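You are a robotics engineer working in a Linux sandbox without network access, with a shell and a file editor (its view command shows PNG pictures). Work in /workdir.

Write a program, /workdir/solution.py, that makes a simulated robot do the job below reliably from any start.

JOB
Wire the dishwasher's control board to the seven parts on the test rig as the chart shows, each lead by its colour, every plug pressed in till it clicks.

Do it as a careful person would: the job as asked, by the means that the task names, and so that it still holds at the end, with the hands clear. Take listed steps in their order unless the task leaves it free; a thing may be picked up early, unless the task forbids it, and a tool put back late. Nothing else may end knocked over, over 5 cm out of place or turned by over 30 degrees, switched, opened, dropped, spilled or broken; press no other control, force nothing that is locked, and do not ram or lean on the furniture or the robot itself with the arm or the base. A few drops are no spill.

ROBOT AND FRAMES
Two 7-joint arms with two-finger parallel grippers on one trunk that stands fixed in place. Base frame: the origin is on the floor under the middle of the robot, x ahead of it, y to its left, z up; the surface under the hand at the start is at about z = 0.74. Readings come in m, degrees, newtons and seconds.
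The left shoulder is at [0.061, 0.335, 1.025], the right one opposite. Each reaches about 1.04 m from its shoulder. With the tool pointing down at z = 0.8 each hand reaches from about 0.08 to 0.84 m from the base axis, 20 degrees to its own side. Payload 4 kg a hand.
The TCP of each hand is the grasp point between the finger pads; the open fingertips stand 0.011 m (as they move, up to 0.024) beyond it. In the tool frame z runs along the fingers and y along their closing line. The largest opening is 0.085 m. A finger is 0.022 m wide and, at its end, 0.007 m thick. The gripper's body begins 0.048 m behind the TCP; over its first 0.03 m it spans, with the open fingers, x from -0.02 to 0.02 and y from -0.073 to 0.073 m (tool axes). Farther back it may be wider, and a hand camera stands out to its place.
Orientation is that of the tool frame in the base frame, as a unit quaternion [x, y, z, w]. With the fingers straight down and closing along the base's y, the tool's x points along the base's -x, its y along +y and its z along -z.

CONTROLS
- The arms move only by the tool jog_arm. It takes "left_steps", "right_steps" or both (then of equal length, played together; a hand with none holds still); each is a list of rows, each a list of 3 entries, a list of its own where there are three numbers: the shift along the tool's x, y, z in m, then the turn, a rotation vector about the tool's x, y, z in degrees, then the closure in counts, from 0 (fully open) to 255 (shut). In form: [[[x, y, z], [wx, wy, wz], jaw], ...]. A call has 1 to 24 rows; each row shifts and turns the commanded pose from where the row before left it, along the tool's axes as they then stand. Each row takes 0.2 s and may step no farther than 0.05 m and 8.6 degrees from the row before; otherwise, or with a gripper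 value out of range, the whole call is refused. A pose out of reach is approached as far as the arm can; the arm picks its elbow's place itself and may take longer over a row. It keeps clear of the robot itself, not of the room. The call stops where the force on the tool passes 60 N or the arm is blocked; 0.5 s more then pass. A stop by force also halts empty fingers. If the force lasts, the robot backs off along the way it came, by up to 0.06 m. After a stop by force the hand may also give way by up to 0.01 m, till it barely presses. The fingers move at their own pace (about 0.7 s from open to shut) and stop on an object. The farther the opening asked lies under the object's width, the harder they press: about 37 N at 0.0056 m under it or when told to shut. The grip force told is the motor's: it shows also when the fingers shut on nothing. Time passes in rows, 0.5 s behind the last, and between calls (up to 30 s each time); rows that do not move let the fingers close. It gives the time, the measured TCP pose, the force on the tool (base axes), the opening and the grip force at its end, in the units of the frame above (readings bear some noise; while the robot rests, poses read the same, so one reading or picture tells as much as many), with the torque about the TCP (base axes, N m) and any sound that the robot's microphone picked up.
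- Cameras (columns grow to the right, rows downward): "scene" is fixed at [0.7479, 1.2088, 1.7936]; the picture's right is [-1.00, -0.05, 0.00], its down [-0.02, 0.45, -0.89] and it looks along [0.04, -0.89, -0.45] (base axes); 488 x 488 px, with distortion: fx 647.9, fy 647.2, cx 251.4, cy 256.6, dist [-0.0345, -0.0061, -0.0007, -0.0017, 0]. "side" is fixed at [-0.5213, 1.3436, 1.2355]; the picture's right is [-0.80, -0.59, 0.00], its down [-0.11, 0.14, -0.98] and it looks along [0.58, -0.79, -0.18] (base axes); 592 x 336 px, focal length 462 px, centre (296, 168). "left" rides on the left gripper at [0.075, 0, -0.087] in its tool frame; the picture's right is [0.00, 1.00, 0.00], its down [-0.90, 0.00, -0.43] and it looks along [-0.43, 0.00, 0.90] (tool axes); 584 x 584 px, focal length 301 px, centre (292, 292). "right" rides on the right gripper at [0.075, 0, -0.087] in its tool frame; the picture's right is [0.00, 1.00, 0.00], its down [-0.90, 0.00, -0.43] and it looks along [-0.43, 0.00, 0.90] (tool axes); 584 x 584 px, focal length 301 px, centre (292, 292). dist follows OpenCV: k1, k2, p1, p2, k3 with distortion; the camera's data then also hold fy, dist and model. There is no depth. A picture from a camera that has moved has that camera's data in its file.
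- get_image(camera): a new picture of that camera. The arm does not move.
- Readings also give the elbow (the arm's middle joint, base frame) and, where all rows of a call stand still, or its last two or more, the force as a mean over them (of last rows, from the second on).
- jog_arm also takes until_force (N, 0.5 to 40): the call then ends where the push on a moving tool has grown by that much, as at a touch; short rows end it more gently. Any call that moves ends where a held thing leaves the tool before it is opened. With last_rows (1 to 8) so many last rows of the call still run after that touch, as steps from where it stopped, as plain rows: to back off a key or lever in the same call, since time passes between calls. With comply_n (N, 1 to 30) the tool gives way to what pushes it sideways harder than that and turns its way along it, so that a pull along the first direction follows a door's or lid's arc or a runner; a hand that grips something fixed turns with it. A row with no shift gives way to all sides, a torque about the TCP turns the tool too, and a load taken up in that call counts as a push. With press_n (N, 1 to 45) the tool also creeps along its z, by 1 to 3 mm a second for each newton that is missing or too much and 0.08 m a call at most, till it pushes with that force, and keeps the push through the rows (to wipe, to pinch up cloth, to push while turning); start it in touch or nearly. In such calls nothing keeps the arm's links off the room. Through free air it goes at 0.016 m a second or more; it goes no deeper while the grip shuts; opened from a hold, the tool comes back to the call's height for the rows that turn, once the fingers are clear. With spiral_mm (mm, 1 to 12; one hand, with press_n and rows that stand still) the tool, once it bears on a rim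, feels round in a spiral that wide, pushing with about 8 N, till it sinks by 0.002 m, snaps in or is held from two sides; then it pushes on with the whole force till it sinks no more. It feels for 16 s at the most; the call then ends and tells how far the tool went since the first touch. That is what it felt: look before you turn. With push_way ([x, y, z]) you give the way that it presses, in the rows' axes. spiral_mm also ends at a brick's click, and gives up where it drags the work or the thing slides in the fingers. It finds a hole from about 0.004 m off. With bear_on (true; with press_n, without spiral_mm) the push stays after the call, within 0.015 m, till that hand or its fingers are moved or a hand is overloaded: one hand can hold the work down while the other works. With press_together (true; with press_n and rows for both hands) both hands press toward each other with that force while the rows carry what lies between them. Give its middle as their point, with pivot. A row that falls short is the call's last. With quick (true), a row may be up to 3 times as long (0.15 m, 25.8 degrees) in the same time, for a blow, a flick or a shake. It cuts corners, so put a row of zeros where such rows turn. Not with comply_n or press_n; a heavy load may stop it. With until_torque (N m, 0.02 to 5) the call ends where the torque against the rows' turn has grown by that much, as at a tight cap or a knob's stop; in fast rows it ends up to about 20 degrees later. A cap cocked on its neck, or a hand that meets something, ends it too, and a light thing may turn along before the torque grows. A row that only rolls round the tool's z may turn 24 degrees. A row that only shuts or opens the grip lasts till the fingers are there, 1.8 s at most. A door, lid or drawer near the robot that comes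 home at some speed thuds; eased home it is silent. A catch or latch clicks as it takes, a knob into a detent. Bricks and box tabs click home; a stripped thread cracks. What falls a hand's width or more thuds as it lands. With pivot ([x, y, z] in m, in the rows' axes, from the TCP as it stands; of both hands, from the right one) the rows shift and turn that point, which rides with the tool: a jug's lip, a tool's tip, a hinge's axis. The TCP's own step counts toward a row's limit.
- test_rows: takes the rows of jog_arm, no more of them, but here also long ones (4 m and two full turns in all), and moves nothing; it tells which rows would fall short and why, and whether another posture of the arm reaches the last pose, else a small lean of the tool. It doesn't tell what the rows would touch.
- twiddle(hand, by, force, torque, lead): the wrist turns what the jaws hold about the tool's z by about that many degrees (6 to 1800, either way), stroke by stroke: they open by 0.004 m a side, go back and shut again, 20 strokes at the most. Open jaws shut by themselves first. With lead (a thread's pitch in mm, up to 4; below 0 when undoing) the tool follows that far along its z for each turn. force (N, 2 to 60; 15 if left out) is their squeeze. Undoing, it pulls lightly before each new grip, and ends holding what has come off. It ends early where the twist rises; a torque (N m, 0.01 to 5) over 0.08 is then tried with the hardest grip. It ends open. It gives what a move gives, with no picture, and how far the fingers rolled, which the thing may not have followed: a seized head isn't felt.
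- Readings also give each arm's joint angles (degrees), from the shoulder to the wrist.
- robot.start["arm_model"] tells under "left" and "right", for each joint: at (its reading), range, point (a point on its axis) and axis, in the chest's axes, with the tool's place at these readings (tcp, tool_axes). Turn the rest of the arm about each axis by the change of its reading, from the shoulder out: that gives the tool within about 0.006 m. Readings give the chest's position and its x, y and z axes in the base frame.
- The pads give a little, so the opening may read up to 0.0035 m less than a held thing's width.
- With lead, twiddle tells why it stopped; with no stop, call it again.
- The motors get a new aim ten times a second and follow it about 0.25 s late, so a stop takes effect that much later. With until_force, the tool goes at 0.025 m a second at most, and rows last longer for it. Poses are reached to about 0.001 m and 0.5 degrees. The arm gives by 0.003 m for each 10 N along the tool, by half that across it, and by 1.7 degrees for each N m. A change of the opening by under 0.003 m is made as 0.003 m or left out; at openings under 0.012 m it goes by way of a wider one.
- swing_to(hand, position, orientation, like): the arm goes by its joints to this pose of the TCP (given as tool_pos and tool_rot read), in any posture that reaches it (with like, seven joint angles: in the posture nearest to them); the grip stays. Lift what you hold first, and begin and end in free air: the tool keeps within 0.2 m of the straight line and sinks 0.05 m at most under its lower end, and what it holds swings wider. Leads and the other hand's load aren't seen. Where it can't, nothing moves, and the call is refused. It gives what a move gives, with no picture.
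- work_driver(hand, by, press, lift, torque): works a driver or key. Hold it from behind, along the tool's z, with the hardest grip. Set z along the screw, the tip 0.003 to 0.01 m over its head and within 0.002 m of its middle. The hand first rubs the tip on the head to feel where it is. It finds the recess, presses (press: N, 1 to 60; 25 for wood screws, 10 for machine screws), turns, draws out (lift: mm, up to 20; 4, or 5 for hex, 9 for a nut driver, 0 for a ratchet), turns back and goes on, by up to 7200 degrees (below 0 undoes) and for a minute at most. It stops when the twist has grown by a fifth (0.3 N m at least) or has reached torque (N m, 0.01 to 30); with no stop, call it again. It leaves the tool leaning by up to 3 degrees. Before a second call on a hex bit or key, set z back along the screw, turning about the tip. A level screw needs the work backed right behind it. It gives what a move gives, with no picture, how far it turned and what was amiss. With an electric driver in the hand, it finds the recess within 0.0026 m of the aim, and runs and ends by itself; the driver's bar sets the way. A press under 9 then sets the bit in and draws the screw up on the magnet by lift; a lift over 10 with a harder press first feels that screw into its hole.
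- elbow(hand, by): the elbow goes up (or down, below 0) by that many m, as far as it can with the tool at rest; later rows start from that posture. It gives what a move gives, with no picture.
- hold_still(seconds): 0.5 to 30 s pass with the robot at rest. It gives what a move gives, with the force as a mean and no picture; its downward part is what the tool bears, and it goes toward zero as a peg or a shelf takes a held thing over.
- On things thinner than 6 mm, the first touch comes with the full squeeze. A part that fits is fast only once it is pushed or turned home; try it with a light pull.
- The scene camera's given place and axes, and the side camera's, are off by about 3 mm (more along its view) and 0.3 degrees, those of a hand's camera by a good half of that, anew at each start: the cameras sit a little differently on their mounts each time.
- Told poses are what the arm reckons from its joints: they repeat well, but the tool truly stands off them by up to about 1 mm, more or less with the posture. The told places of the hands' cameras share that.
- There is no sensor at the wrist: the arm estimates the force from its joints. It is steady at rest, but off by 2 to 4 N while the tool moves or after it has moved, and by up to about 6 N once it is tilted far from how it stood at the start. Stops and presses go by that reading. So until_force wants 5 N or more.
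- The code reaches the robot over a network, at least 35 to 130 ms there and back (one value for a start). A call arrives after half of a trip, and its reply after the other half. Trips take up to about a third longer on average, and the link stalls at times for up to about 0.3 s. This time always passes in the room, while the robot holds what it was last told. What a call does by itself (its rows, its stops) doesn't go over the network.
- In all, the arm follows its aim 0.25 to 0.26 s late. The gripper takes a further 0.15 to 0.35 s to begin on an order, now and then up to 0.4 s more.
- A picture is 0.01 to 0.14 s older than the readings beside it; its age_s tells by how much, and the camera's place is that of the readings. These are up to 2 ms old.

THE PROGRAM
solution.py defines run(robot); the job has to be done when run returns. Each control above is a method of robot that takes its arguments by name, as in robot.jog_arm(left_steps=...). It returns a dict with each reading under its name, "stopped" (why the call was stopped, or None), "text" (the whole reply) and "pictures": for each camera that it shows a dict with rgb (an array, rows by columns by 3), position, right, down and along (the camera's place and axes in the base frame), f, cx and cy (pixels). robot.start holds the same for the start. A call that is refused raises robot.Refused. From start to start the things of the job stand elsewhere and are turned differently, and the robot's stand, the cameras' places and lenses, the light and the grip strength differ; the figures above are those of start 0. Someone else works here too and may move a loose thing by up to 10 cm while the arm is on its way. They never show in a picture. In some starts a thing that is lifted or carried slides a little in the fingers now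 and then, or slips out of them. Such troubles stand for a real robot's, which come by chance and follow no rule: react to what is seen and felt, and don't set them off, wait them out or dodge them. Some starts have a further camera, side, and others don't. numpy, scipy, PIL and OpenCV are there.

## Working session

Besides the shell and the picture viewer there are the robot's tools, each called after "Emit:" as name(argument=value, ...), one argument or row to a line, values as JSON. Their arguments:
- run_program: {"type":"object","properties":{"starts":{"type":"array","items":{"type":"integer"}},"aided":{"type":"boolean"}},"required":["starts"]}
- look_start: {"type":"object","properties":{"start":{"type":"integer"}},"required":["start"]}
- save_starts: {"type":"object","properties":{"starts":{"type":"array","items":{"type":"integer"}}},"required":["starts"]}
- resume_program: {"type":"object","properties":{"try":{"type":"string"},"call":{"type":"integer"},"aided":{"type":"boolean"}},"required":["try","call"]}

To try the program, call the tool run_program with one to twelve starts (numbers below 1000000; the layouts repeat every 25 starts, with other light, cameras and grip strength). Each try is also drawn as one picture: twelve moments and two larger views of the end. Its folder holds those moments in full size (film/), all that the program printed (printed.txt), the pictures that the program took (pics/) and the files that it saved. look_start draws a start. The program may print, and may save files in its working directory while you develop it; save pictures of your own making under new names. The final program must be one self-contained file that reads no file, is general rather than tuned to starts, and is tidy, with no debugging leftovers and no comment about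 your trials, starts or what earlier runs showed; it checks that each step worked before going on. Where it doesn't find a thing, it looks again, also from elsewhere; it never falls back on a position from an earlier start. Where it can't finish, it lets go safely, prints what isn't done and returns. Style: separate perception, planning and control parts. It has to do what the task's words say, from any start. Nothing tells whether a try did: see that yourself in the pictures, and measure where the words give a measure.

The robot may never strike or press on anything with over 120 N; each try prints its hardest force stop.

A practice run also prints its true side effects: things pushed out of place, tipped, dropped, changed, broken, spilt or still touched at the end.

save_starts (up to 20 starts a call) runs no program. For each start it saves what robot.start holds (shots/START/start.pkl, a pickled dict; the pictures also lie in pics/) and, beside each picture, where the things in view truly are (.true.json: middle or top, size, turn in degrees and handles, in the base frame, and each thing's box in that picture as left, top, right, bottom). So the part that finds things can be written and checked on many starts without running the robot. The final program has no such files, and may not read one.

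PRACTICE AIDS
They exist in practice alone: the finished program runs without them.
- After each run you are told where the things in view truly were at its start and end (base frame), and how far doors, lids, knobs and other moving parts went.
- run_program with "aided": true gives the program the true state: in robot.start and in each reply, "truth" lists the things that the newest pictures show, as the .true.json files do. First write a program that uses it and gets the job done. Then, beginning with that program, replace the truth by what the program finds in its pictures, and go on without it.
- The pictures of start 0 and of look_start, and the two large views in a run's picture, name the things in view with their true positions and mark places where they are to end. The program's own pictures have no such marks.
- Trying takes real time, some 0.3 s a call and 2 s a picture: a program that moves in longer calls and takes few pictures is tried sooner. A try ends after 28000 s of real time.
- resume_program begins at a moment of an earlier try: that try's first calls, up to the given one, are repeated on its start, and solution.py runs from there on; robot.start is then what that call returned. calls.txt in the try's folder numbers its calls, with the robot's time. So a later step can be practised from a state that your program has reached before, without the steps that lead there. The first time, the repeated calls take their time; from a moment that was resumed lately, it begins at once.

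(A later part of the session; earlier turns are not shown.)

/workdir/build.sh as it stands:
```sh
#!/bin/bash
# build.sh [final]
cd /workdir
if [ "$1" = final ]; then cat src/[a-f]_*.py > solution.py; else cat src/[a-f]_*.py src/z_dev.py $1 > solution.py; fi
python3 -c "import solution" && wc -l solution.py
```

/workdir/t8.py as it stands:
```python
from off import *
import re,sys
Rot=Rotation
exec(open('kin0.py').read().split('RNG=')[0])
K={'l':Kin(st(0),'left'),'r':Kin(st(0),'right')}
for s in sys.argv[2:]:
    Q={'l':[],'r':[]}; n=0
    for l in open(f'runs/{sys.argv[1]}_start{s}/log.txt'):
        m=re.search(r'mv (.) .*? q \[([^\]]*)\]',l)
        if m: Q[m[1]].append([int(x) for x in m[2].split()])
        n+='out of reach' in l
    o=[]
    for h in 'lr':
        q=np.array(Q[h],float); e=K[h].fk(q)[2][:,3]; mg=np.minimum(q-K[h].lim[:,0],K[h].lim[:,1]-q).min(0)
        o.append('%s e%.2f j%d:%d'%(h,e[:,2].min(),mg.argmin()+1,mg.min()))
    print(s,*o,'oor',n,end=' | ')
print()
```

```bash
cd /workdir; cat src/f_task.py; cat src/z_dev.py
```

```text
# ======================================================================================
# The job
# ======================================================================================

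class Job:
    """Wires lead after lead.

    A lead's plugs lie flat but go in nose down. So the right hand picks one up, lends it to the
    left to take it anew from behind, and lets the lead dangle for the left to catch the other.
    It presses the first into its part, takes the second over and presses that into the board.
    """

    ATTEMPTS = 7                            # for each lead

    def __init__(self, robot):
        self.arms = Arms(robot)
        self.left, self.right = self.arms.hands
        self.seated = {}                    # socket: the colour of the plug that has clicked into it
        self.last_handled = {}              # colour: about where its lead was last
        self.missed = []                    # the places of plugs that could not be gripped
        self.felt = [-0.001 * X]            # the arm's give, then how far aside of their seen places plugs went in

    # ---- looking

    def prepare(self):
        """Brings the arms into their working postures, calibrates the cameras and finds the rig."""
        arms, left, right = self.arms, self.left, self.right
        first = arms.robot.start["pictures"]
        for hand in arms.hands:
            arms.swing_home(hand)
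        left.camera_offset = camera_offset([first["left"], arms.picture(left)])
        arms.go({right: [looking_from([0.60, -0.39, 1.22])]})
        picture = arms.picture(right)
        right.camera_offset = camera_offset([first["right"], picture])
        self.overview = arms.view(right, picture)
        self.layout = Layout(self.find_rig())

    def find_rig(self):
        arms, right, names = self.arms, self.right, list(SOCKETS)
        wide = self.overview
        for elsewhere in ([0.56, -0.28, 1.12], [0.64, -0.5, 1.12], [0.52, -0.4, 1.1]):
            rig, views = spot_rig(wide, names), [wide]
            for side in (0.06, -0.06):
                arms.go({right: [looking_from(rig.apply([0.02, side, 0.23]))]})
                views.append(arms.view(right))
            rig, contrast = fit_rig(views, rig, names, [0.002, 0.002, 0.003, 0.6])
            if np.median(contrast) >= OPEN_MOUTH:
                return rig
            arms.go({right: [looking_from(elsewhere)]})
            wide = arms.view(right)
        raise Trouble("the rig was not found")

    def look(self, pose):
        self.arms.go({self.right: route(self.right.pose, pose)})
        return self.arms.view(self.right)

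    def best_plug(self, view, colour):
        """The plug to pick in this view: one that was missed the least, then the nearest."""
        plugs = lying_plugs(view, colour, self.layout.lying_height, self.layout.off_rig)
        return min(plugs, default=None, key=lambda p: (sum(np.linalg.norm(p.p - m) < 0.015 for m in self.missed), p.p[0]))

    def find_plug(self, colour):
        if colour not in self.last_handled and (plug := self.best_plug(self.overview, colour)):
            return plug
        for pose in self.layout.lookouts(self.last_handled.get(colour, self.right.pose.p)):
            if plug := self.best_plug(self.look(pose), colour):
                return plug
        raise Trouble(f"no {colour} plug was found")

    def inspect(self):
        """Looks where the rig stands now and whether the plugs are still in; feels for those not seen."""
        view = self.look(self.layout.over_rig())
        self.layout = layout = Layout(follow_rig(view, self.layout.rig, self.seated))
        unseen = list(self.seated)
        for side in (0, 0.07, -0.07):
            if side and unseen:
                view = self.look(layout.over_rig(side))
            unseen = [socket for socket in unseen if not shows_plug(view, self.seated[socket], layout.seat(socket))]
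        for socket in unseen:
            self.grasp_in(socket)
            self.arms.let_go(self.right, 0.11)
        self.straighten()

    def straighten(self):
        """Swings the empty arms back into their working postures, if their rolling joints have strayed far."""
        for hand in self.arms.hands:
            if np.abs(hand.joints - POSTURE[hand.side])[::2].max() > 50:
                with suppress(Trouble):
                    self.arms.move({hand: hand.pose.shifted(Z * max(0, PARKED[hand.side].p[2] - hand.pose.p[2]))})
                    self.arms.swing_home(hand)

    # ---- getting a lead in hand

    def pick(self, colour):
        """The right hand takes a lying plug from above."""
        arms, right = self.arms, self.right
        disturbed = colour in self.last_handled
        plug = self.find_plug(colour)
        right.jaw = ROUND_BODY
        for _ in range(3):
            aim, self.last_handled[colour] = plug, plug.p
            self.missed.append(aim.p)
            view = self.look(top_grasp(aim).along(-0.06 * Z))
            self.missed.pop()
            plug = self.best_plug(view, colour)
            if not plug:
                self.missed.append(aim.p)
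                raise Trouble(f"the {colour} plug is not where it was seen")
            if plug.distance(aim) < 0.012 and plug.angle(aim) < 20:
                break
        grasp = top_grasp(plug)
        self.missed.append(plug.p)
        arms.go({right: [grasp.along(-0.025 * Z)]}, step=0.02, within=0.002)
        arms.go({right: [grasp]}, step=0.005, within=0.0015, until_force=12)
        held = right.pose.inv() @ plug
        arms.clasp(right, Pose(held.p * [1, 0, 1], turn(Y * np.degrees(np.arctan2(held.R[0, 2], held.R[2, 2])))))
        self.missed.pop()
        arms.move({right: right.pose.shifted(0.03 * Z)}, step=0.015)
        if disturbed:
            self.lift()

    def lift(self):
        """Lifts a lead that may be caught on something, and leaves it where it was if it is."""
        arms, right = self.arms, self.right
        start = right.pose
        try:
            arms.move({right: raised(start, 1.12)}, until_force=12)
        except Trouble:
            if right.held:
                arms.move({right: start})
                arms.let_go(right, 0.08)
            raise

    def regrip(self, colour):
        """The left hand holds the plug by its nose while the right goes round to take it from behind."""
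        arms, left, right, station = self.arms, self.left, self.right, self.layout.regrip
        goal = right.placing(station)
        lifted = raised(Pose(right.pose.p, halfway(right.pose, goal).R), 1.11)
        arms.go({right: [raised(right.pose, 0.9), lifted, goal]}, within=0.003)
        self.last_handled[colour] = station.p
        left.jaw = ROUND_NOSE
        arms.go({left: [(station @ nose_grasp(20)).along(-back * Z) for back in (0.14, 0.04)]})
        plug = self.see_held(right, colour, [0.003, 0.001, 0.003], [0, 6, 0])
        pinch = plug @ nose_grasp(20)
        arms.go({left: [pinch.along(-0.02 * Z), pinch]}, step=0.012, within=0.001)
        arms.clasp(left, nose_grasp(20).inv())
        arms.grip(right, ROUND_BODY)
        arms.go({right: [plug @ body_grasp(slant) for slant in (70, 50, SLANT)]}, within=0.001)
        self.hand_over()

    def see_held(self, hand, colour, shift, twist):
        """Where the plug in this hand truly is, by both cameras."""
        views = [self.arms.view(h) for h in self.arms.hands]
        return fit_plug(views, colour, hand.plug, shift, twist)[0]

    def hand_over(self):
        self.arms.clasp(self.right, body_grasp(SLANT).inv())
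        self.arms.let_go(self.left, 0.06)

    def dangle(self):
        """Lets the lead hang from the right hand; one that has been bent is tipped, to topple its loop."""
        right, station = self.right, self.layout.dangle
        way = [station]
        if right.plug.angle(self.layout.regrip) > 10:
            self.park()
            self.lift()
            way.insert(0, Pose(station.p + [0, 0.03, 0.06], turn([55, 35, 0]) @ UPRIGHT))
        self.arms.go({right: [right.placing(plug) for plug in way]})

    def catch(self, colour):
        """The left hand takes the dangling lead's free plug by the nose."""
        arms, left, right = self.arms, self.left, self.right
        self.dangle()
        expected = self.last_handled[colour] = place = self.layout.dangle.p + HANGING
        left.jaw = ROUND_HANGING
        for last in (False, False, True):
            views = []
            for yaw in (0, 25):
                arms.go({left: [(Pose(expected, turn(yaw * Z) @ UPRIGHT) @ CATCH).along(-0.08 * Z)]})
                views.append(arms.view(left))
            plug = hanging_plug(views, colour, expected)
            if not plug:
                raise Trouble(f"the free {colour} plug was not seen")
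            move = presenting(plug, place, right.pose)
            if last or (move @ plug).distance(plug) < 0.025 and move.angle(Pose()) < 1:
                break
            arms.move({right: move @ right.pose}, step=0.02, swivel=4)
            expected = move.apply(plug.p)
        arms.go({left: [hanging_grasp(plug).along(-back * Z) for back in (0.07, 0.03)]})
        plug, _ = fit_plug(views + [arms.view(left)], colour, plug, [0.002, 0.004, 0.002], [3, 3, 6])
        arms.go({left: [hanging_grasp(plug)]}, step=0.012, within=0.001)
        arms.clasp(left, CATCH.inv())

    def take(self, colour):
        """The right hand takes the plug that the left holds."""
        arms, left, right = self.arms, self.left, self.right
        ready = (left.plug @ body_grasp(SLANT)).along(-0.05 * Z)
        arms.go({right: [ready.shifted(Y * (right.pose.p[1] - ready.p[1])), ready]})
        grasp = self.see_held(left, colour, [0.001, 0.003, 0.002], [7, 0, 0]) @ body_grasp(SLANT)
        arms.go({right: [grasp.along(-0.025 * Z), grasp]}, step=0.015, within=0.001)
        self.hand_over()

    def grasp_in(self, socket, proud=0.0):
        """The right hand takes hold of the plug in this socket; if there is none, the socket is free."""
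        arms, right = self.arms, self.right
        grasp = self.layout.seat(socket).shifted(proud * Z) @ body_grasp(SLANT)
        right.jaw = ROUND_BODY
        if right.pose.distance(grasp) > 0.04:
            arms.go({right: route(right.pose, grasp.shifted(0.035 * Z))})
        arms.go({right: [grasp]}, step=0.005, within=0.0015, until_force=12)
        right.held = body_grasp(SLANT).inv()
        arms.grip(right, SHUT)
        if right.gap < BODY_GAP[0]:
            self.seated.pop(socket, None)

    def unplug(self, socket, proud=0.0):
        """Pulls out the plug that stands in this socket, so much above its seat."""
        self.grasp_in(socket, proud)
        out = self.right.placing(self.layout.seat(socket).shifted(0.03 * Z))
        self.seated.pop(socket, None)
        self.arms.go({self.right: [out]}, step=0.005)

    # ---- plugging in

    def carry(self, socket):
        """Brings the right hand's plug over its socket; the left follows with the other plug, or parks."""
        arms, left, right = self.arms, self.left, self.right
        for _ in range(2):
            seat = self.layout.seat(socket)
            above = right.placing(seat.along([-0.02, 0, -0.1]))
            if left.held:
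                hover = within_reach(left.placing(Pose(seat.p + [-0.09, 0.105, 0.15], UPRIGHT)), "left", Z)
                if right.pose.p[2] > 1.05:
                    arms.move({left: left.pose.shifted(0.1 * Z), right: right.pose.shifted([0, -0.09, -0.04])})
                arms.go({left: [hover.shifted(0.05 * Z), hover], right: [above.shifted(0.06 * Z), above]})
            else:
                self.park()
                arms.go({right: [above]})
            self.layout = Layout(follow_rig(arms.view(right), self.layout.rig, self.seated))
            if self.layout.seat(socket).distance(seat) < 0.01:
                break

    def plug_in(self, colour, socket):
        """Presses the plug in till it clicks; where it misses the mouth, feels for that in ever wider spirals."""
        arms, right = self.arms, self.right
        seat, clicks, spiral = self.layout.seat(socket), arms.clicks, 0
        aside = np.mean(self.felt, axis=0)
        for attempt in range(4):
            arms.go({right: [right.placing(seat.shifted(aside + 0.03 * Z))]}, step=0.025)
            arms.go({right: [right.placing(seat.shifted(aside + 0.013 * Z))]}, step=0.01, within=0.001)
            if not self.push(seat, spiral):
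                spiral = max(4, spiral + 2)
                continue
            aside, spiral = np.clip(right.plug.p - seat.p, -0.005, 0.005) * [1, 1, 0], 0
            if arms.clicks == clicks and attempt:
                self.press_home(seat.shifted(aside))
                if arms.clicks == clicks:
                    arms.grip(right, ROUND_BODY)
                    self.unplug(socket, proud=0.0025)
            if arms.clicks > clicks:
                self.seated[socket] = colour
                self.felt.append(aside)
                arms.let_go(right, 0.11)
                return
        raise Trouble(f"no click at {socket}")

    def push(self, seat, spiral):
        """Pushes the plug down, harder once it has sunk into the mouth; tells whether it has."""
        arms, right = self.arms, self.right
        clicks = arms.clicks
        arms.press(right, 12)
        mouth = max(seat.p[2] + SUNK, right.plug.p[2] - 0.0015)
        if spiral:
            arms.press(right, 25, spiral_mm=spiral)
        for force in (25, 36, 36):
            if arms.clicks == clicks:
                arms.press(right, force, comply_n=3)
            depth = right.plug.p[2]
            arms.press(right, 2)
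            if arms.clicks > clicks:
                return True
            if min(depth, right.plug.p[2]) > mouth:
                return False
        return True

    def press_home(self, seat):
        """Presses on the back of a plug that stands in its socket, where it cannot slide in the fingers."""
        arms, right = self.arms, self.right
        arms.grip(right, ROUND_BODY)
        arms.go({right: [seat.along([0.009, 0, -0.031]) @ body_grasp(SLANT)]}, step=0.01, within=0.001)
        arms.grip(right, ROUND_CORD)
        clicks = arms.clicks
        for force in (30, 45):
            if arms.clicks == clicks:
                arms.press(right, force, comply_n=3)
        arms.press(right, 2)

    # ---- the whole

    def unwired(self, colour):
        return [socket for socket in CHART[colour] if socket not in self.seated]

    def wire(self, colour):
        """Carries on with this lead from whatever the hands hold."""
        left, right = self.left, self.right
        while sockets := self.unwired(colour):
            if not right.held:
                if left.held:
                    self.take(colour)
                elif len(sockets) == 1:
                    self.unplug(*set(CHART[colour]) - set(sockets))
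                else:
                    self.pick(colour)
            elif right.held.R[2, 2] < 0.6:
                self.regrip(colour)
            elif len(sockets) == 2 and not left.held:
                self.catch(colour)
            else:
                self.carry(sockets[0])
                self.plug_in(colour, sockets[0])

    def park(self):
        """Takes the empty left hand out of the way."""
        left = self.left
        if left.pose.distance(PARKED["left"]) > 0.02:
            if left.jaw == SHUT:
                self.arms.let_go(left, 0.06)
            self.arms.go({left: [left.pose.along(-0.08 * Z).shifted(0.05 * Z), PARKED["left"]]})

    def recover(self):
        """After a trouble: clears the empty hands away and, with both empty, looks the rig over."""
        arms, left, right = self.arms, self.left, self.right
        if not right.held:
            arms.let_go(right, 0.11 if right.pose.p[2] < 0.86 else 0.04)
        if not left.held:
            self.park()
        if not left.held and not right.held:
            self.inspect()

    def put_down(self):
        """Lowers what the hands hold and lets go of it."""
        for hand, height in ((self.right, 0.83), (self.left, 0.88)):
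            if hand.held:
                with suppress(Trouble):
                    self.arms.move({hand: hand.pose.shifted(Z * min(0, height - hand.pose.p[2]))}, until_force=10)
                with suppress(Trouble):
                    self.arms.let_go(hand, 0.11)

    def wire_all(self):
        attempts = dict.fromkeys(CHART, self.ATTEMPTS)
        troubled = False
        while waiting := [colour for colour in CHART if self.unwired(colour) and attempts[colour]]:
            colour = waiting[0]
            attempts[colour] -= 1
            try:
                if troubled:
                    self.recover()
                self.wire(colour)
                self.inspect()
                troubled = False
            except Trouble as trouble:
                print(f"{colour} lead: {trouble}")
                troubled = True
            if not attempts[colour]:
                self.put_down()
        if troubled:
            self.recover()


def run(robot):
    job = Job(robot)
    try:
        job.prepare()
        job.wire_all()
    except Trouble as trouble:
        print(f"Stopped: {trouble}")
        job.put_down()
    for colour in CHART:
        if job.unwired(colour):
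            print(f"Not done: the {colour} lead is not plugged into {' and '.join(job.unwired(colour))}.")


# ---- development logging (not part of the final program)
import pickle, builtins, traceback, time as _time
np.set_printoptions(precision=3, suppress=True, linewidth=250)
_LOG=[None]; _S={'n':0,'step':'','colour':'','truth':None,'rep':None,'calls':0,'t0':0}
def log(*a):
    if _LOG[0] is None: _LOG[0]=open('log.txt','w')
    builtins.print(*a,file=_LOG[0],flush=True)
def print(*a): log('PRINT',*a)
def snd(rep): return ' | '.join([l for l in rep['text'].split('\n') if l and l!='taken' and not l.startswith(('left_','right_','chest','time_s','head','left joints','right joints'))])[:300]
def _mm(v): return (np.asarray(v)*1e3).round(1)
_call=Arms.call
def _c(s,control,**k):
    _S['calls']+=1; _S['arms']=s
    r=_call(s,control,**k)
    if 'time_s' in r and 'left_tool_pos' in r: _S['rep']=r
    if control=='get_image':
        _S['n']+=1; _S['truth']=r.get('truth')
        d={k:v for k,v in (_S['rep'] or s.robot.start).items() if k.startswith(('left_','right_','time'))}
        d.update(truth=r.get('truth'),off={h.side:h.camera_offset for h in s.hands},held={h.side:None if h.held is None else (h.held.p,h.held.R) for h in s.hands},step=_S['step'],colour=_S['colour'])
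        d['pictures']={k:dict(v,rgb=cv2.imencode('.png',v['rgb'])[1]) for k,v in r['pictures'].items()}
        pickle.dump(d,open('p%03d.pkl'%_S['n'],'wb')); tx=''
        T=[t for t in _S['truth'] or [] if t['name']==_S['colour']+' harness plug']
        for h in s.hands:
            if h.held and T:
                e=min((np.array(t['centre'])-h.plug.apply([0,0,-.0072]) for t in T),key=np.linalg.norm)
                if np.linalg.norm(e)<.03: tx+=' inhand %s %s'%(h.side[0],_mm(h.plug.R.T@e))
        log('   pic',_S['n'],k['camera'][0],tx,snd(r) if 'heard' in r['text'] else '')
    else:
        for h in s.hands:
            if h.side+'_steps' in k or k.get('hand')==h.side:
                opts={x:k[x] for x in k if x in('press_n','spiral_mm','until_force')}; opts={'swing_to':'SWING' if 'like' in k else 'SWING ANY','elbow':'ELBOW'}.get(control,opts)
                log('   mv',h.side[0],h.jaw,opts or '',_mm(h.pose.p),'q',np.array(r[h.side+'_joint angles']).astype(int),'f',np.array(r[h.side+'_wrist_force']).round(),'gap',h.gap,'plug %s'%_mm(h.plug.p) if h.held and 'press_n' in k else '','t',r['time_s'],'c',_S['calls'],snd(r))
    return r
Arms.call=_c
_view=Arms.view
def _v(s,*a,**k):
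    v=_view(s,*a,**k); v.n=_S['n']; return v
Arms.view=_v
_fit_plug=fit_plug; _FITS=[]
def fit_plug(views,colour,guess,*a,**k):
    P,m=_fit_plug(views,colour,guess,*a,**k)
    T=[t for t in _S['truth'] or [] if t['name']==colour+' harness plug']; tx=''
    if T:
        t=min(T,key=lambda t:np.linalg.norm(P.apply([0,0,-.0072])-t['centre'])); tx='vs truth %s tilt %s yaw %s'%(_mm(P.apply([0,0,-.0072])-t['centre']),t.get('tilt'),t.get('yaw'))
    D=guess.inv()@P
    if (m>0.4 or _S['step']!='pick') and not (_S['step']=='catch' and a[1][0]>10): log('   fit',[v.n for v in views],'%.2f'%m,_mm(P.p),'d',_mm(D.p),rotvec(D.R).round(0),'rv %s'%rotvec(facing_left(P).R@UPRIGHT.T).round(0) if _S['step']=='catch' else '',tx)
    _FITS.append(dict(step=_S['step'],colour=colour,views=[v.n for v in views],guess=(guess.p,guess.R),fit=(P.p,P.R),m=m,args=(a,k))); pickle.dump(_FITS,open('fits.pkl','wb'))
    return P,m
_fit_rig=fit_rig
def fit_rig(views,rig,names,*a,**k):
    r,c=_fit_rig(views,rig,names,*a,**k); log('   rig',_mm(r.p),'d',_mm(r.p-rig.p),rotvec(r.R)[2].round(2),c.round(1)); return r,c
def _step(name):
    f=getattr(Job,name)
    def g(self,*a,**k):
        _S['step']=name
        if a and isinstance(a[0],str) and a[0] in CHART: _S['colour']=a[0]
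        log('==',name,*[x for x in a if isinstance(x,str)],'| t',_S['rep'] and _S['rep']['time_s'],'call',_S['calls'],'wall',int(_time.time()-_S['t0']))
        if hasattr(self,'layout'): pickle.dump(dict(seated=self.seated,rig=(self.layout.rig.p,self.layout.rig.R),last=self.last_handled,hands={h.side:(h.jaw,h.camera_offset,h.held and (h.held.p,h.held.R)) for h in self.arms.hands}),open('s%04d.pkl'%_S['calls'],'wb'))
        try: return f(self,*a,**k)
        except Trouble as e: log('!! TROUBLE',name,e); raise
    setattr(Job,name,g)
for _n in 'prepare pick regrip catch carry plug_in take unplug grasp_in press_home lift straighten_ inspect recover put_down'.split():
    if hasattr(Job,_n): _step(_n)
_run=run
def run(robot):
    _S['t0']=_time.time()
    try: _run(robot)
    except Exception: log(traceback.format_exc()); builtins.print(traceback.format_exc()[-200:])
    log('END wall',int(_time.time()-_S['t0']))
```

```bash
cd /workdir; ./build.sh && python3 mock.py 3 | tail -5
```

```text
1189 solution.py
0 t 654 low 0.746 troubles 0 []
1 t 799 low 0.746 troubles 10 []
2 t 680 low 0.746 troubles 3 []
```

Emit:
run_program(
  starts=[52,71,54,76,77,78,79,80,81,82],
  aided=true,
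)

```text
start 52: the program ran to its end; ended at 724 s after 522 calls; force stops 0; side effects: none; picture: runs/023_start52/film.png
truly, at the start (base frame, m): yellow harness lead middle [0.591, -0.009, 0.747]; yellow harness plug middle [0.574, -0.106, 0.75], turned -97.0 degrees; yellow harness plug middle [0.612, -0.105, 0.75], turned -87.0 degrees; blue harness lead middle [0.636, -0.748, 0.747]; blue harness plug middle [0.615, -0.652, 0.75], turned -89.0 degrees; blue harness plug middle [0.653, -0.652, 0.75], turned -91.0 degrees; green harness lead middle [0.663, -0.008, 0.747]; green harness plug middle [0.646, -0.104, 0.75], turned -91.0 degrees; green harness plug middle [0.684, -0.103, 0.75], turned -94.0 degrees; red harness lead middle [0.707, -0.746, 0.747]; red harness plug middle [0.687, -0.651, 0.75], turned -87.0 degrees; red harness plug middle [0.725, -0.651, 0.75], turned -86.0 degrees; purple harness lead middle [0.735, -0.006, 0.747]; purple harness plug middle [0.718, -0.102, 0.75], turned -97.0 degrees; purple harness plug middle [0.756, -0.101, 0.75], turned -87.0 degrees; black harness lead middle [0.78, -0.746, 0.747]
truly, at the end (base frame, m): yellow harness lead middle [0.677, -0.268, 0.835]; yellow harness plug middle [0.705, -0.216, 0.782], turned 178.0 degrees; yellow harness plug middle [0.603, -0.27, 0.788], turned -1.0 degrees; blue harness lead middle [0.707, -0.224, 0.804]; blue harness plug middle [0.779, -0.249, 0.782], turned -1.0 degrees; blue harness plug middle [0.605, -0.225, 0.788], turned 178.0 degrees; green harness lead middle [0.673, -0.379, 0.818]; green harness plug middle [0.701, -0.316, 0.782], turned 179.0 degrees; green harness plug middle [0.598, -0.409, 0.788], turned -2.0 degrees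; red harness lead middle [0.701, -0.326, 0.804]; red harness plug middle [0.774, -0.369, 0.782], turned -1.0 degrees; red harness plug middle [0.601, -0.317, 0.788], turned 178.0 degrees; purple harness lead middle [0.664, -0.477, 0.81]; purple harness plug middle [0.698, -0.417, 0.782], turned 178.0 degrees; purple harness plug middle [0.594, -0.501, 0.788], turned -1.0 degrees; black harness lead middle [0.702, -0.412, 0.813]

start 71: the program ran to its end; ended at 718 s after 523 calls; force stops 0; side effects: none; picture: runs/023_start71/film.png
truly, at the start (base frame, m): yellow harness lead middle [0.586, 0.002, 0.747]; yellow harness plug middle [0.574, -0.095, 0.75], turned -94.0 degrees; yellow harness plug middle [0.612, -0.092, 0.75], turned -84.0 degrees; blue harness lead middle [0.635, -0.754, 0.747]; blue harness plug middle [0.616, -0.658, 0.75], turned -90.0 degrees; blue harness plug middle [0.654, -0.658, 0.75], turned -92.0 degrees; green harness lead middle [0.658, 0.007, 0.747]; green harness plug middle [0.646, -0.089, 0.75], turned -89.0 degrees; green harness plug middle [0.684, -0.087, 0.75], turned -92.0 degrees; red harness lead middle [0.707, -0.753, 0.747]; red harness plug middle [0.688, -0.658, 0.75], turned -88.0 degrees; red harness plug middle [0.726, -0.658, 0.75], turned -87.0 degrees; purple harness lead middle [0.729, 0.013, 0.747]; purple harness plug middle [0.718, -0.084, 0.75], turned -94.0 degrees; purple harness plug middle [0.756, -0.081, 0.75], turned -84.0 degrees; black harness lead middle [0.779, -0.754, 0.747]
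truly, at the end (base frame, m): yellow harness lead middle [0.659, -0.301, 0.816]; yellow harness plug middle [0.687, -0.249, 0.782], turned -178.0 degrees; yellow harness plug middle [0.589, -0.31, 0.788], turned 3.0 degrees; blue harness lead middle [0.689, -0.257, 0.804]; blue harness plug middle [0.763, -0.276, 0.782], turned 3.0 degrees; blue harness plug middle [0.587, -0.264, 0.788], turned -178.0 degrees; green harness lead middle [0.659, -0.415, 0.811]; green harness plug middle [0.69, -0.349, 0.782], turned -178.0 degrees; green harness plug middle [0.593, -0.448, 0.788], turned 2.0 degrees; red harness lead middle [0.693, -0.353, 0.82]; red harness plug middle [0.766, -0.397, 0.782], turned 3.0 degrees; red harness plug middle [0.59, -0.356, 0.788], turned -178.0 degrees; purple harness lead middle [0.664, -0.512, 0.81]; purple harness plug middle [0.693, -0.449, 0.782], turned -177.0 degrees; purple harness plug middle [0.596, -0.54, 0.788], turned 3.0 degrees; black harness lead middle [0.695, -0.446, 0.808]

start 54: the program ran to its end; ended at 720 s after 535 calls; force stops 0; side effects: none; picture: runs/023_start54/film.png
truly, at the start (base frame, m): yellow harness lead middle [0.588, -0.021, 0.747]; yellow harness plug middle [0.576, -0.118, 0.75], turned -94.0 degrees; yellow harness plug middle [0.614, -0.116, 0.75], turned -84.0 degrees; blue harness lead middle [0.634, -0.738, 0.747]; blue harness plug middle [0.613, -0.643, 0.75], turned -88.0 degrees; blue harness plug middle [0.651, -0.642, 0.75], turned -90.0 degrees; green harness lead middle [0.66, -0.016, 0.747]; green harness plug middle [0.648, -0.113, 0.75], turned -89.0 degrees; green harness plug middle [0.686, -0.111, 0.75], turned -92.0 degrees; red harness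 lead middle [0.706, -0.736, 0.747]; red harness plug middle [0.685, -0.641, 0.75], turned -87.0 degrees; red harness plug middle [0.723, -0.64, 0.75], turned -86.0 degrees; purple harness lead middle [0.731, -0.011, 0.747]; purple harness plug middle [0.719, -0.108, 0.75], turned -94.0 degrees; purple harness plug middle [0.757, -0.106, 0.75], turned -84.0 degrees; black harness lead middle [0.778, -0.735, 0.747]
truly, at the end (base frame, m): yellow harness lead middle [0.657, -0.281, 0.816]; yellow harness plug middle [0.686, -0.227, 0.782], turned -178.0 degrees; yellow harness plug middle [0.588, -0.288, 0.788], turned 2.0 degrees; blue harness lead middle [0.69, -0.234, 0.804]; blue harness plug middle [0.762, -0.255, 0.782], turned 2.0 degrees; blue harness plug middle [0.587, -0.242, 0.788], turned -178.0 degrees; green harness lead middle [0.664, -0.392, 0.818]; green harness plug middle [0.689, -0.327, 0.782], turned -178.0 degrees; green harness plug middle [0.592, -0.426, 0.788], turned 4.0 degrees; red harness lead middle [0.691, -0.331, 0.82]; red harness plug middle [0.765, -0.375, 0.782], turned 3.0 degrees; red harness plug middle [0.589, -0.334, 0.788], turned -178.0 degrees; purple harness lead middle [0.663, -0.491, 0.812]; purple harness plug middle [0.692, -0.428, 0.782], turned -178.0 degrees; purple harness plug middle [0.594, -0.518, 0.788], turned 3.0 degrees; black harness lead middle [0.696, -0.422, 0.813]

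start 76: the program ran to its end; ended at 735 s after 531 calls; force stops 0; side effects: none; picture: runs/023_start76/film.png
truly, at the start (base frame, m): yellow harness lead middle [0.607, 0.036, 0.747]; yellow harness plug middle [0.575, -0.056, 0.75], turned -106.0 degrees; yellow harness plug middle [0.613, -0.062, 0.75], turned -96.0 degrees; blue harness lead middle [0.645, -0.782, 0.747]; blue harness plug middle [0.613, -0.69, 0.75], turned -82.0 degrees; blue harness plug middle [0.651, -0.685, 0.75], turned -84.0 degrees; green harness lead middle [0.678, 0.026, 0.747]; green harness plug middle [0.647, -0.066, 0.75], turned -101.0 degrees; green harness plug middle [0.684, -0.071, 0.75], turned -103.0 degrees; red harness lead middle [0.716, -0.773, 0.747]; red harness plug middle [0.685, -0.681, 0.75], turned -81.0 degrees; red harness plug middle [0.722, -0.676, 0.75], turned -80.0 degrees; purple harness lead middle [0.749, 0.017, 0.747]; purple harness plug middle [0.718, -0.076, 0.75], turned -106.0 degrees; purple harness plug middle [0.756, -0.081, 0.75], turned -96.0 degrees; black harness lead middle [0.787, -0.764, 0.747]
truly, at the end (base frame, m): yellow harness lead middle [0.669, -0.283, 0.835]; yellow harness plug middle [0.694, -0.23, 0.782], turned -178.0 degrees; yellow harness plug middle [0.595, -0.29, 0.788], turned 2.0 degrees; blue harness lead middle [0.696, -0.237, 0.804]; blue harness plug middle [0.77, -0.258, 0.782], turned 2.0 degrees; blue harness plug middle [0.594, -0.244, 0.788], turned -178.0 degrees; green harness lead middle [0.671, -0.395, 0.818]; green harness plug middle [0.696, -0.33, 0.782], turned -178.0 degrees; green harness plug middle [0.598, -0.428, 0.788], turned 2.0 degrees; red harness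 lead middle [0.697, -0.34, 0.804]; red harness plug middle [0.772, -0.378, 0.782], turned 2.0 degrees; red harness plug middle [0.596, -0.336, 0.788], turned -178.0 degrees; purple harness lead middle [0.67, -0.496, 0.813]; purple harness plug middle [0.699, -0.43, 0.782], turned -179.0 degrees; purple harness plug middle [0.601, -0.52, 0.788], turned 3.0 degrees; black harness lead middle [0.702, -0.425, 0.812]

start 77: the program ran to its end; ended at 715 s after 523 calls; force stops 0; side effects: none; picture: runs/023_start77/film.png
truly, at the start (base frame, m): yellow harness lead middle [0.591, -0.009, 0.747]; yellow harness plug middle [0.574, -0.105, 0.75], turned -97.0 degrees; yellow harness plug middle [0.612, -0.104, 0.75], turned -87.0 degrees; blue harness lead middle [0.636, -0.748, 0.747]; blue harness plug middle [0.615, -0.652, 0.75], turned -89.0 degrees; blue harness plug middle [0.653, -0.652, 0.75], turned -90.0 degrees; green harness lead middle [0.663, -0.007, 0.747]; green harness plug middle [0.646, -0.104, 0.75], turned -91.0 degrees; green harness plug middle [0.684, -0.103, 0.75], turned -94.0 degrees; red harness lead middle [0.707, -0.746, 0.747]; red harness plug middle [0.687, -0.651, 0.75], turned -87.0 degrees; red harness plug middle [0.725, -0.65, 0.75], turned -86.0 degrees; purple harness lead middle [0.735, -0.005, 0.747]; purple harness plug middle [0.718, -0.102, 0.75], turned -97.0 degrees; purple harness plug middle [0.756, -0.101, 0.75], turned -87.0 degrees; black harness lead middle [0.78, -0.745, 0.747]
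truly, at the end (base frame, m): yellow harness lead middle [0.676, -0.268, 0.828]; yellow harness plug middle [0.705, -0.216, 0.782], turned 178.0 degrees; yellow harness plug middle [0.603, -0.27, 0.788], turned -1.0 degrees; blue harness lead middle [0.707, -0.224, 0.804]; blue harness plug middle [0.779, -0.249, 0.782], turned 0.0 degrees; blue harness plug middle [0.605, -0.224, 0.788], turned 178.0 degrees; green harness lead middle [0.67, -0.38, 0.818]; green harness plug middle [0.701, -0.316, 0.782], turned 179.0 degrees; green harness plug middle [0.598, -0.408, 0.788], turned -1.0 degrees; red harness lead middle [0.701, -0.325, 0.803]; red harness plug middle [0.774, -0.369, 0.782], turned -1.0 degrees; red harness plug middle [0.601, -0.316, 0.788], turned 178.0 degrees; purple harness lead middle [0.665, -0.476, 0.809]; purple harness plug middle [0.698, -0.416, 0.782], turned 179.0 degrees; purple harness plug middle [0.594, -0.5, 0.788], turned -1.0 degrees; black harness lead middle [0.702, -0.412, 0.813]

start 78: the program ran to its end; ended at 698 s after 527 calls; force stops 0; side effects: none; picture: runs/023_start78/film.png
truly, at the start (base frame, m): yellow harness lead middle [0.609, 0.023, 0.747]; yellow harness plug middle [0.579, -0.071, 0.75], turned -105.0 degrees; yellow harness plug middle [0.617, -0.075, 0.75], turned -95.0 degrees; blue harness lead middle [0.635, -0.754, 0.747]; blue harness plug middle [0.616, -0.658, 0.75], turned -90.0 degrees; blue harness plug middle [0.654, -0.658, 0.75], turned -92.0 degrees; green harness lead middle [0.68, 0.014, 0.747]; green harness plug middle [0.651, -0.079, 0.75], turned -99.0 degrees; green harness plug middle [0.688, -0.083, 0.75], turned -102.0 degrees; red harness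 lead middle [0.707, -0.753, 0.747]; red harness plug middle [0.688, -0.658, 0.75], turned -88.0 degrees; red harness plug middle [0.726, -0.658, 0.75], turned -87.0 degrees; purple harness lead middle [0.752, 0.006, 0.747]; purple harness plug middle [0.722, -0.087, 0.75], turned -105.0 degrees; purple harness plug middle [0.76, -0.091, 0.75], turned -95.0 degrees; black harness lead middle [0.779, -0.754, 0.747]
truly, at the end (base frame, m): yellow harness lead middle [0.641, -0.293, 0.818]; yellow harness plug middle [0.67, -0.237, 0.782], turned -177.0 degrees; yellow harness plug middle [0.572, -0.299, 0.788], turned 3.0 degrees; blue harness lead middle [0.669, -0.242, 0.802]; blue harness plug middle [0.746, -0.264, 0.782], turned 4.0 degrees; blue harness plug middle [0.571, -0.253, 0.788], turned -177.0 degrees; green harness lead middle [0.647, -0.404, 0.817]; green harness plug middle [0.674, -0.337, 0.782], turned -177.0 degrees; green harness plug middle [0.577, -0.437, 0.788], turned 3.0 degrees; red harness lead middle [0.677, -0.342, 0.819]; red harness plug middle [0.75, -0.385, 0.782], turned 3.0 degrees; red harness plug middle [0.574, -0.345, 0.788], turned -178.0 degrees; purple harness lead middle [0.649, -0.502, 0.811]; purple harness plug middle [0.677, -0.438, 0.782], turned -178.0 degrees; purple harness plug middle [0.581, -0.529, 0.788], turned 3.0 degrees; black harness lead middle [0.682, -0.433, 0.813]

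start 79: the program ran to its end; ended at 778 s after 590 calls; force stops 0; side effects: none; picture: runs/023_start79/film.png
truly, at the start (base frame, m): yellow harness lead middle [0.588, -0.021, 0.747]; yellow harness plug middle [0.576, -0.118, 0.75], turned -94.0 degrees; yellow harness plug middle [0.614, -0.116, 0.75], turned -84.0 degrees; blue harness lead middle [0.634, -0.738, 0.747]; blue harness plug middle [0.613, -0.643, 0.75], turned -88.0 degrees; blue harness plug middle [0.651, -0.642, 0.75], turned -90.0 degrees; green harness lead middle [0.66, -0.016, 0.747]; green harness plug middle [0.648, -0.113, 0.75], turned -89.0 degrees; green harness plug middle [0.686, -0.111, 0.75], turned -92.0 degrees; red harness lead middle [0.706, -0.736, 0.747]; red harness plug middle [0.685, -0.641, 0.75], turned -87.0 degrees; red harness plug middle [0.723, -0.64, 0.75], turned -86.0 degrees; purple harness lead middle [0.731, -0.011, 0.747]; purple harness plug middle [0.719, -0.108, 0.75], turned -94.0 degrees; purple harness plug middle [0.757, -0.106, 0.75], turned -84.0 degrees; black harness lead middle [0.778, -0.735, 0.747]
truly, at the end (base frame, m): yellow harness lead middle [0.661, -0.28, 0.833]; yellow harness plug middle [0.686, -0.227, 0.782], turned -178.0 degrees; yellow harness plug middle [0.588, -0.288, 0.788], turned 3.0 degrees; blue harness lead middle [0.69, -0.234, 0.804]; blue harness plug middle [0.762, -0.255, 0.782], turned 3.0 degrees; blue harness plug middle [0.587, -0.242, 0.788], turned -177.0 degrees; green harness lead middle [0.661, -0.393, 0.817]; green harness plug middle [0.689, -0.327, 0.782], turned -178.0 degrees; green harness plug middle [0.592, -0.426, 0.788], turned 3.0 degrees; red harness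 lead middle [0.69, -0.337, 0.804]; red harness plug middle [0.765, -0.375, 0.782], turned 3.0 degrees; red harness plug middle [0.589, -0.334, 0.788], turned -178.0 degrees; purple harness lead middle [0.662, -0.489, 0.809]; purple harness plug middle [0.692, -0.427, 0.782], turned -176.0 degrees; purple harness plug middle [0.594, -0.518, 0.788], turned 3.0 degrees; black harness lead middle [0.696, -0.422, 0.813]

start 80: the program ran to its end; ended at 729 s after 536 calls; force stops 0; side effects: none; picture: runs/023_start80/film.png
truly, at the start (base frame, m): yellow harness lead middle [0.595, 0.001, 0.747]; yellow harness plug middle [0.581, -0.096, 0.75], turned -96.0 degrees; yellow harness plug middle [0.619, -0.094, 0.75], turned -86.0 degrees; blue harness lead middle [0.641, -0.757, 0.747]; blue harness plug middle [0.616, -0.662, 0.75], turned -86.0 degrees; blue harness plug middle [0.654, -0.66, 0.75], turned -88.0 degrees; green harness lead middle [0.667, 0.004, 0.747]; green harness plug middle [0.653, -0.093, 0.75], turned -90.0 degrees; green harness plug middle [0.691, -0.091, 0.75], turned -93.0 degrees; red harness lead middle [0.712, -0.753, 0.747]; red harness plug middle [0.688, -0.658, 0.75], turned -85.0 degrees; red harness plug middle [0.726, -0.656, 0.75], turned -84.0 degrees; purple harness lead middle [0.739, 0.007, 0.747]; purple harness plug middle [0.725, -0.09, 0.75], turned -96.0 degrees; purple harness plug middle [0.763, -0.088, 0.75], turned -86.0 degrees; black harness lead middle [0.785, -0.749, 0.747]
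truly, at the end (base frame, m): yellow harness lead middle [0.665, -0.257, 0.812]; yellow harness plug middle [0.698, -0.207, 0.782], turned -179.0 degrees; yellow harness plug middle [0.598, -0.265, 0.788], turned 1.0 degrees; blue harness lead middle [0.703, -0.222, 0.815]; blue harness plug middle [0.773, -0.238, 0.782], turned 1.0 degrees; blue harness plug middle [0.598, -0.22, 0.788], turned -179.0 degrees; green harness lead middle [0.671, -0.372, 0.817]; green harness plug middle [0.699, -0.308, 0.782], turned -179.0 degrees; green harness plug middle [0.599, -0.404, 0.788], turned 1.0 degrees; red harness lead middle [0.699, -0.317, 0.804]; red harness plug middle [0.774, -0.357, 0.782], turned 1.0 degrees; red harness plug middle [0.599, -0.312, 0.788], turned -179.0 degrees; purple harness lead middle [0.668, -0.47, 0.811]; purple harness plug middle [0.699, -0.408, 0.782], turned -179.0 degrees; purple harness plug middle [0.599, -0.496, 0.788], turned 1.0 degrees; black harness lead middle [0.703, -0.402, 0.813]

start 81: the program ran to its end; ended at 759 s after 545 calls; force stops 0; side effects: none; picture: runs/023_start81/film.png
truly, at the start (base frame, m): yellow harness lead middle [0.597, -0.017, 0.747]; yellow harness plug middle [0.578, -0.113, 0.75], turned -98.0 degrees; yellow harness plug middle [0.616, -0.113, 0.75], turned -88.0 degrees; blue harness lead middle [0.635, -0.754, 0.747]; blue harness plug middle [0.616, -0.658, 0.75], turned -90.0 degrees; blue harness plug middle [0.654, -0.658, 0.75], turned -92.0 degrees; green harness lead middle [0.669, -0.017, 0.747]; green harness plug middle [0.65, -0.113, 0.75], turned -93.0 degrees; green harness plug middle [0.688, -0.112, 0.75], turned -96.0 degrees; red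 harness lead middle [0.707, -0.753, 0.747]; red harness plug middle [0.688, -0.658, 0.75], turned -88.0 degrees; red harness plug middle [0.726, -0.658, 0.75], turned -87.0 degrees; purple harness lead middle [0.741, -0.016, 0.747]; purple harness plug middle [0.722, -0.112, 0.75], turned -98.0 degrees; purple harness plug middle [0.76, -0.112, 0.75], turned -88.0 degrees; black harness lead middle [0.779, -0.754, 0.747]
truly, at the end (base frame, m): yellow harness lead middle [0.653, -0.309, 0.817]; yellow harness plug middle [0.684, -0.255, 0.782], turned -178.0 degrees; yellow harness plug middle [0.584, -0.313, 0.788], turned 1.0 degrees; blue harness lead middle [0.682, -0.26, 0.802]; blue harness plug middle [0.759, -0.285, 0.782], turned 1.0 degrees; blue harness plug middle [0.584, -0.267, 0.788], turned -178.0 degrees; green harness lead middle [0.655, -0.42, 0.818]; green harness plug middle [0.684, -0.355, 0.782], turned -178.0 degrees; green harness plug middle [0.584, -0.451, 0.788], turned 2.0 degrees; red harness lead middle [0.687, -0.359, 0.819]; red harness plug middle [0.759, -0.405, 0.782], turned 1.0 degrees; red harness plug middle [0.584, -0.359, 0.788], turned -178.0 degrees; purple harness lead middle [0.654, -0.517, 0.811]; purple harness plug middle [0.684, -0.455, 0.782], turned -179.0 degrees; purple harness plug middle [0.584, -0.543, 0.788], turned 1.0 degrees; black harness lead middle [0.688, -0.45, 0.813]

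start 82: the program ran to its end; ended at 747 s after 541 calls; force stops 0; side effects: none; picture: runs/023_start82/film.png
truly, at the start (base frame, m): yellow harness lead middle [0.599, -0.007, 0.747]; yellow harness plug middle [0.58, -0.103, 0.75], turned -98.0 degrees; yellow harness plug middle [0.618, -0.103, 0.75], turned -89.0 degrees; blue harness lead middle [0.624, -0.772, 0.747]; blue harness plug middle [0.618, -0.675, 0.75], turned -97.0 degrees; blue harness plug middle [0.655, -0.68, 0.75], turned -99.0 degrees; green harness lead middle [0.671, -0.007, 0.747]; green harness plug middle [0.652, -0.103, 0.75], turned -92.0 degrees; green harness plug middle [0.69, -0.103, 0.75], turned -96.0 degrees; red harness lead middle [0.695, -0.782, 0.747]; red harness plug middle [0.689, -0.684, 0.75], turned -96.0 degrees; red harness plug middle [0.727, -0.689, 0.75], turned -95.0 degrees; purple harness lead middle [0.743, -0.007, 0.747]; purple harness plug middle [0.724, -0.103, 0.75], turned -98.0 degrees; purple harness plug middle [0.762, -0.103, 0.75], turned -89.0 degrees; black harness lead middle [0.767, -0.791, 0.747]
truly, at the end (base frame, m): yellow harness lead middle [0.665, -0.272, 0.837]; yellow harness plug middle [0.695, -0.222, 0.782], turned 176.0 degrees; yellow harness plug middle [0.591, -0.273, 0.788], turned -3.0 degrees; blue harness lead middle [0.697, -0.23, 0.803]; blue harness plug middle [0.768, -0.257, 0.782], turned -3.0 degrees; blue harness plug middle [0.594, -0.227, 0.788], turned 178.0 degrees; green harness lead middle [0.658, -0.384, 0.819]; green harness plug middle [0.688, -0.322, 0.782], turned 177.0 degrees; green harness plug middle [0.581, -0.41, 0.788], turned -2.0 degrees; red harness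 lead middle [0.688, -0.332, 0.804]; red harness plug middle [0.759, -0.377, 0.782], turned -3.0 degrees; red harness plug middle [0.588, -0.319, 0.788], turned 177.0 degrees; purple harness lead middle [0.646, -0.481, 0.81]; purple harness plug middle [0.681, -0.422, 0.782], turned 176.0 degrees; purple harness plug middle [0.575, -0.502, 0.788], turned -2.0 degrees; black harness lead middle [0.685, -0.416, 0.814]
```

```bash
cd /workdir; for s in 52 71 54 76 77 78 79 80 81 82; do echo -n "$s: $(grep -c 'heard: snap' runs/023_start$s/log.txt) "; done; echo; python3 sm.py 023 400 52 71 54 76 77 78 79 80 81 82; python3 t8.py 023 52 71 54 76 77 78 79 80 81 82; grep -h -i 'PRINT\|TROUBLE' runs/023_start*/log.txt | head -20
```

```text
52: 14 71: 14 54: 14 76: 14 77: 14 78: 14 79: 14 80: 14 81: 14 82: 14 
52  pur:PGCITI. ora:PGCITI. gre:PGCITI.w yel:PGCITI. blu:PGCITI. red:PGCITI. bla:PGCITI. 

71  pur:PGCI~TI. ora:PGCITI. gre:PGCITI. yel:PGCITI. blu:PGCITI. red:PGCITI. bla:PGCITI.w 

54  pur:PGCITI. ora:PGCITI. gre:PGCITI. yel:PGCITI.w blu:PGCI~TI. red:PGCI~TI@. bla:PGCITI. 

76  pur:PGCITI. ora:PGCI~TI. gre:PGCITI. yel:PGCITI. blu:PGCITI. red:PGCITI. bla:PGCITI. 

77  pur:PGCITI. ora:PGCITI. gre:PGCITI.w yel:PGCITI. blu:PGCITI. red:PGCITI. bla:PGCITI.w 

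78  pur:PGCITI. ora:PGCITI. gre:PGCITI~. yel:PGCITI.w blu:PGCITI. red:PGCITI. bla:PGCITI. 

79  pur:PGCITI. ora:PGCI~TI. gre:PGCITI.w yel:PGCITI. blu:PGCITI. red:PGCITI. bla:PGCITI.w 

80  pur:PGCITI. ora:PGCITI. gre:PGCITI. yel:PGCITI. blu:PG{316 thud}CITI. red:PGCITI. bla:PGCITI. 

81  pur:PGCITI. ora:PGCITI. gre:PGCITI. yel:PGCITI. blu:PGCITI. red:PGCITI. bla:PGCITI.w 

82  pur:PGCI@~~TI. ora:PGCITI. gre:PGCITI.w yel:PGCITI. blu:PGCITI. red:PGCITI. bla:PGCITI.w 

52 l e1.02 j6:13 r e1.12 j6:13 oor 0 | 71 l e1.02 j6:13 r e1.13 j6:11 oor 0 | 54 l e1.01 j6:13 r e1.12 j4:10 oor 0 | 76 l e1.02 j6:12 r e1.13 j6:13 oor 0 | 77 l e1.01 j6:13 r e1.12 j6:13 oor 0 | 78 l e1.00 j6:13 r e1.12 j4:11 oor 0 | 79 l e1.05 j6:14 r e1.12 j4:13 oor 0 | 80 l e1.05 j6:12 r e1.12 j6:13 oor 0 | 81 l e1.02 j6:13 r e1.12 j4:12 oor 0 | 82 l e1.04 j6:13 r e1.12 j5:0 oor 0 | 
```

```bash
cd /workdir; grep -n -B12 -A6 'thud' runs/023_start80/log.txt | cut -c1-230; grep -l thud runs/0{19,20,23}_start*/log.txt; cat runs/023_start80/printed.txt | head
```

```text
406-   mv r 165  [ 617.9 -673.1  830.2] q [-41  60 -26  50  24  72 -66] f [-0.  2. -0.] gap 0.03  t 416.5 c 307 
407-   pic 51 r  
408-   fit [51] 0.84 [ 653.3 -654.2  750.3] d [-0.   2.7 -1.6] [-4.  0.  0.]  vs truth [-0.2 -1.4  0.3] tilt 90 yaw -88.0
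409-   fit [51] 0.88 [ 615.5 -656.7  750.3] d [-0.   0.5 -4.1] [-4. -0.  0.]  vs truth [ 0.  -1.9  0.3] tilt 90 yaw -86.0
410-   mv r 165  [ 615.8 -670.2  795.2] q [-40  62 -25  53  24  68 -66] f [ 1.  1. -2.] gap 0.03  t 418.1 c 309 
411-   mv r 165 {'until_force': 12} [ 616.7 -670.5  771. ] q [-40  64 -24  53  24  66 -66] f [ 2.  1. -0.] gap 0.03  t 419.8 c 310 
412-   mv r 255  [ 616.8 -670.5  771.2] q [-40  64 -24  53  24  66 -66] f [ 1.  0. -0.] gap 0.0173  t 421.2 c 311 
413-   mv r 255  [ 616.6 -670.   801.4] q [-41  62 -26  52  24  69 -66] f [ 0.  1. -2.] gap 0.0173  t 422.3 c 312 
414-== regrip blue | t 422.3 call 312 wall 764
415-   mv r 255  [ 616.3 -669.8  900.4] q [-40  57 -26  44  21  81 -63] f [-0. -0. -2.] gap 0.0173  t 423.5 c 313 
416-   mv r 255  [ 615.9 -668.9 1109.1] q [-65  37 -53  63  18  62 -15] f [ 0. -0. -3.] gap 0.0168  t 425.7 c 314 
417-   mv r 255  [ 599.9 -129.7 1112.3] q [  17   12  -24  112   91   39 -109] f [  1. -15. -14.] gap 0.0168  t 429.6 c 315 
418:   mv r 255  [ 593.9 -107.3 1132.7] q [  17   11  -25  112   93   38 -110] f [ 1. -0. -2.] gap 0.0168  t 430.5 c 316 heard: thud
419-   mv r 255  [ 597.6 -119.8 1121.5] q [  17   12  -25  112   92   39 -110] f [ 2. -0. -3.] gap 0.0168  t 431.4 c 317 
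420-   mv l 185  [ 578.9   26.1 1039.2] q [-10  61 -19  99  82 -88 -45] f [-2.  2.  2.] gap 0.0227  t 433.9 c 318 
421-   mv l 185  [ 594.1  -69.1 1070.4] q [ -1  60 -22  94  73 -80 -48] f [-2. -1.  1.] gap 0.0227  t 435.1 c 319 
422-   pic 52 l  inhand r [0.4 0.1 1.1] 
423-   pic 53 r  inhand r [0.4 0.1 1.1] 
424-   fit [52, 53] 0.67 [ 610.1 -119.6 1098. ] d [ 1.  -0.3  1.4] [-0. -1. -0.]  vs truth [ 0.5  0.4 -0.7] tilt 27 yaw 0.0
runs/023_start80/log.txt
```

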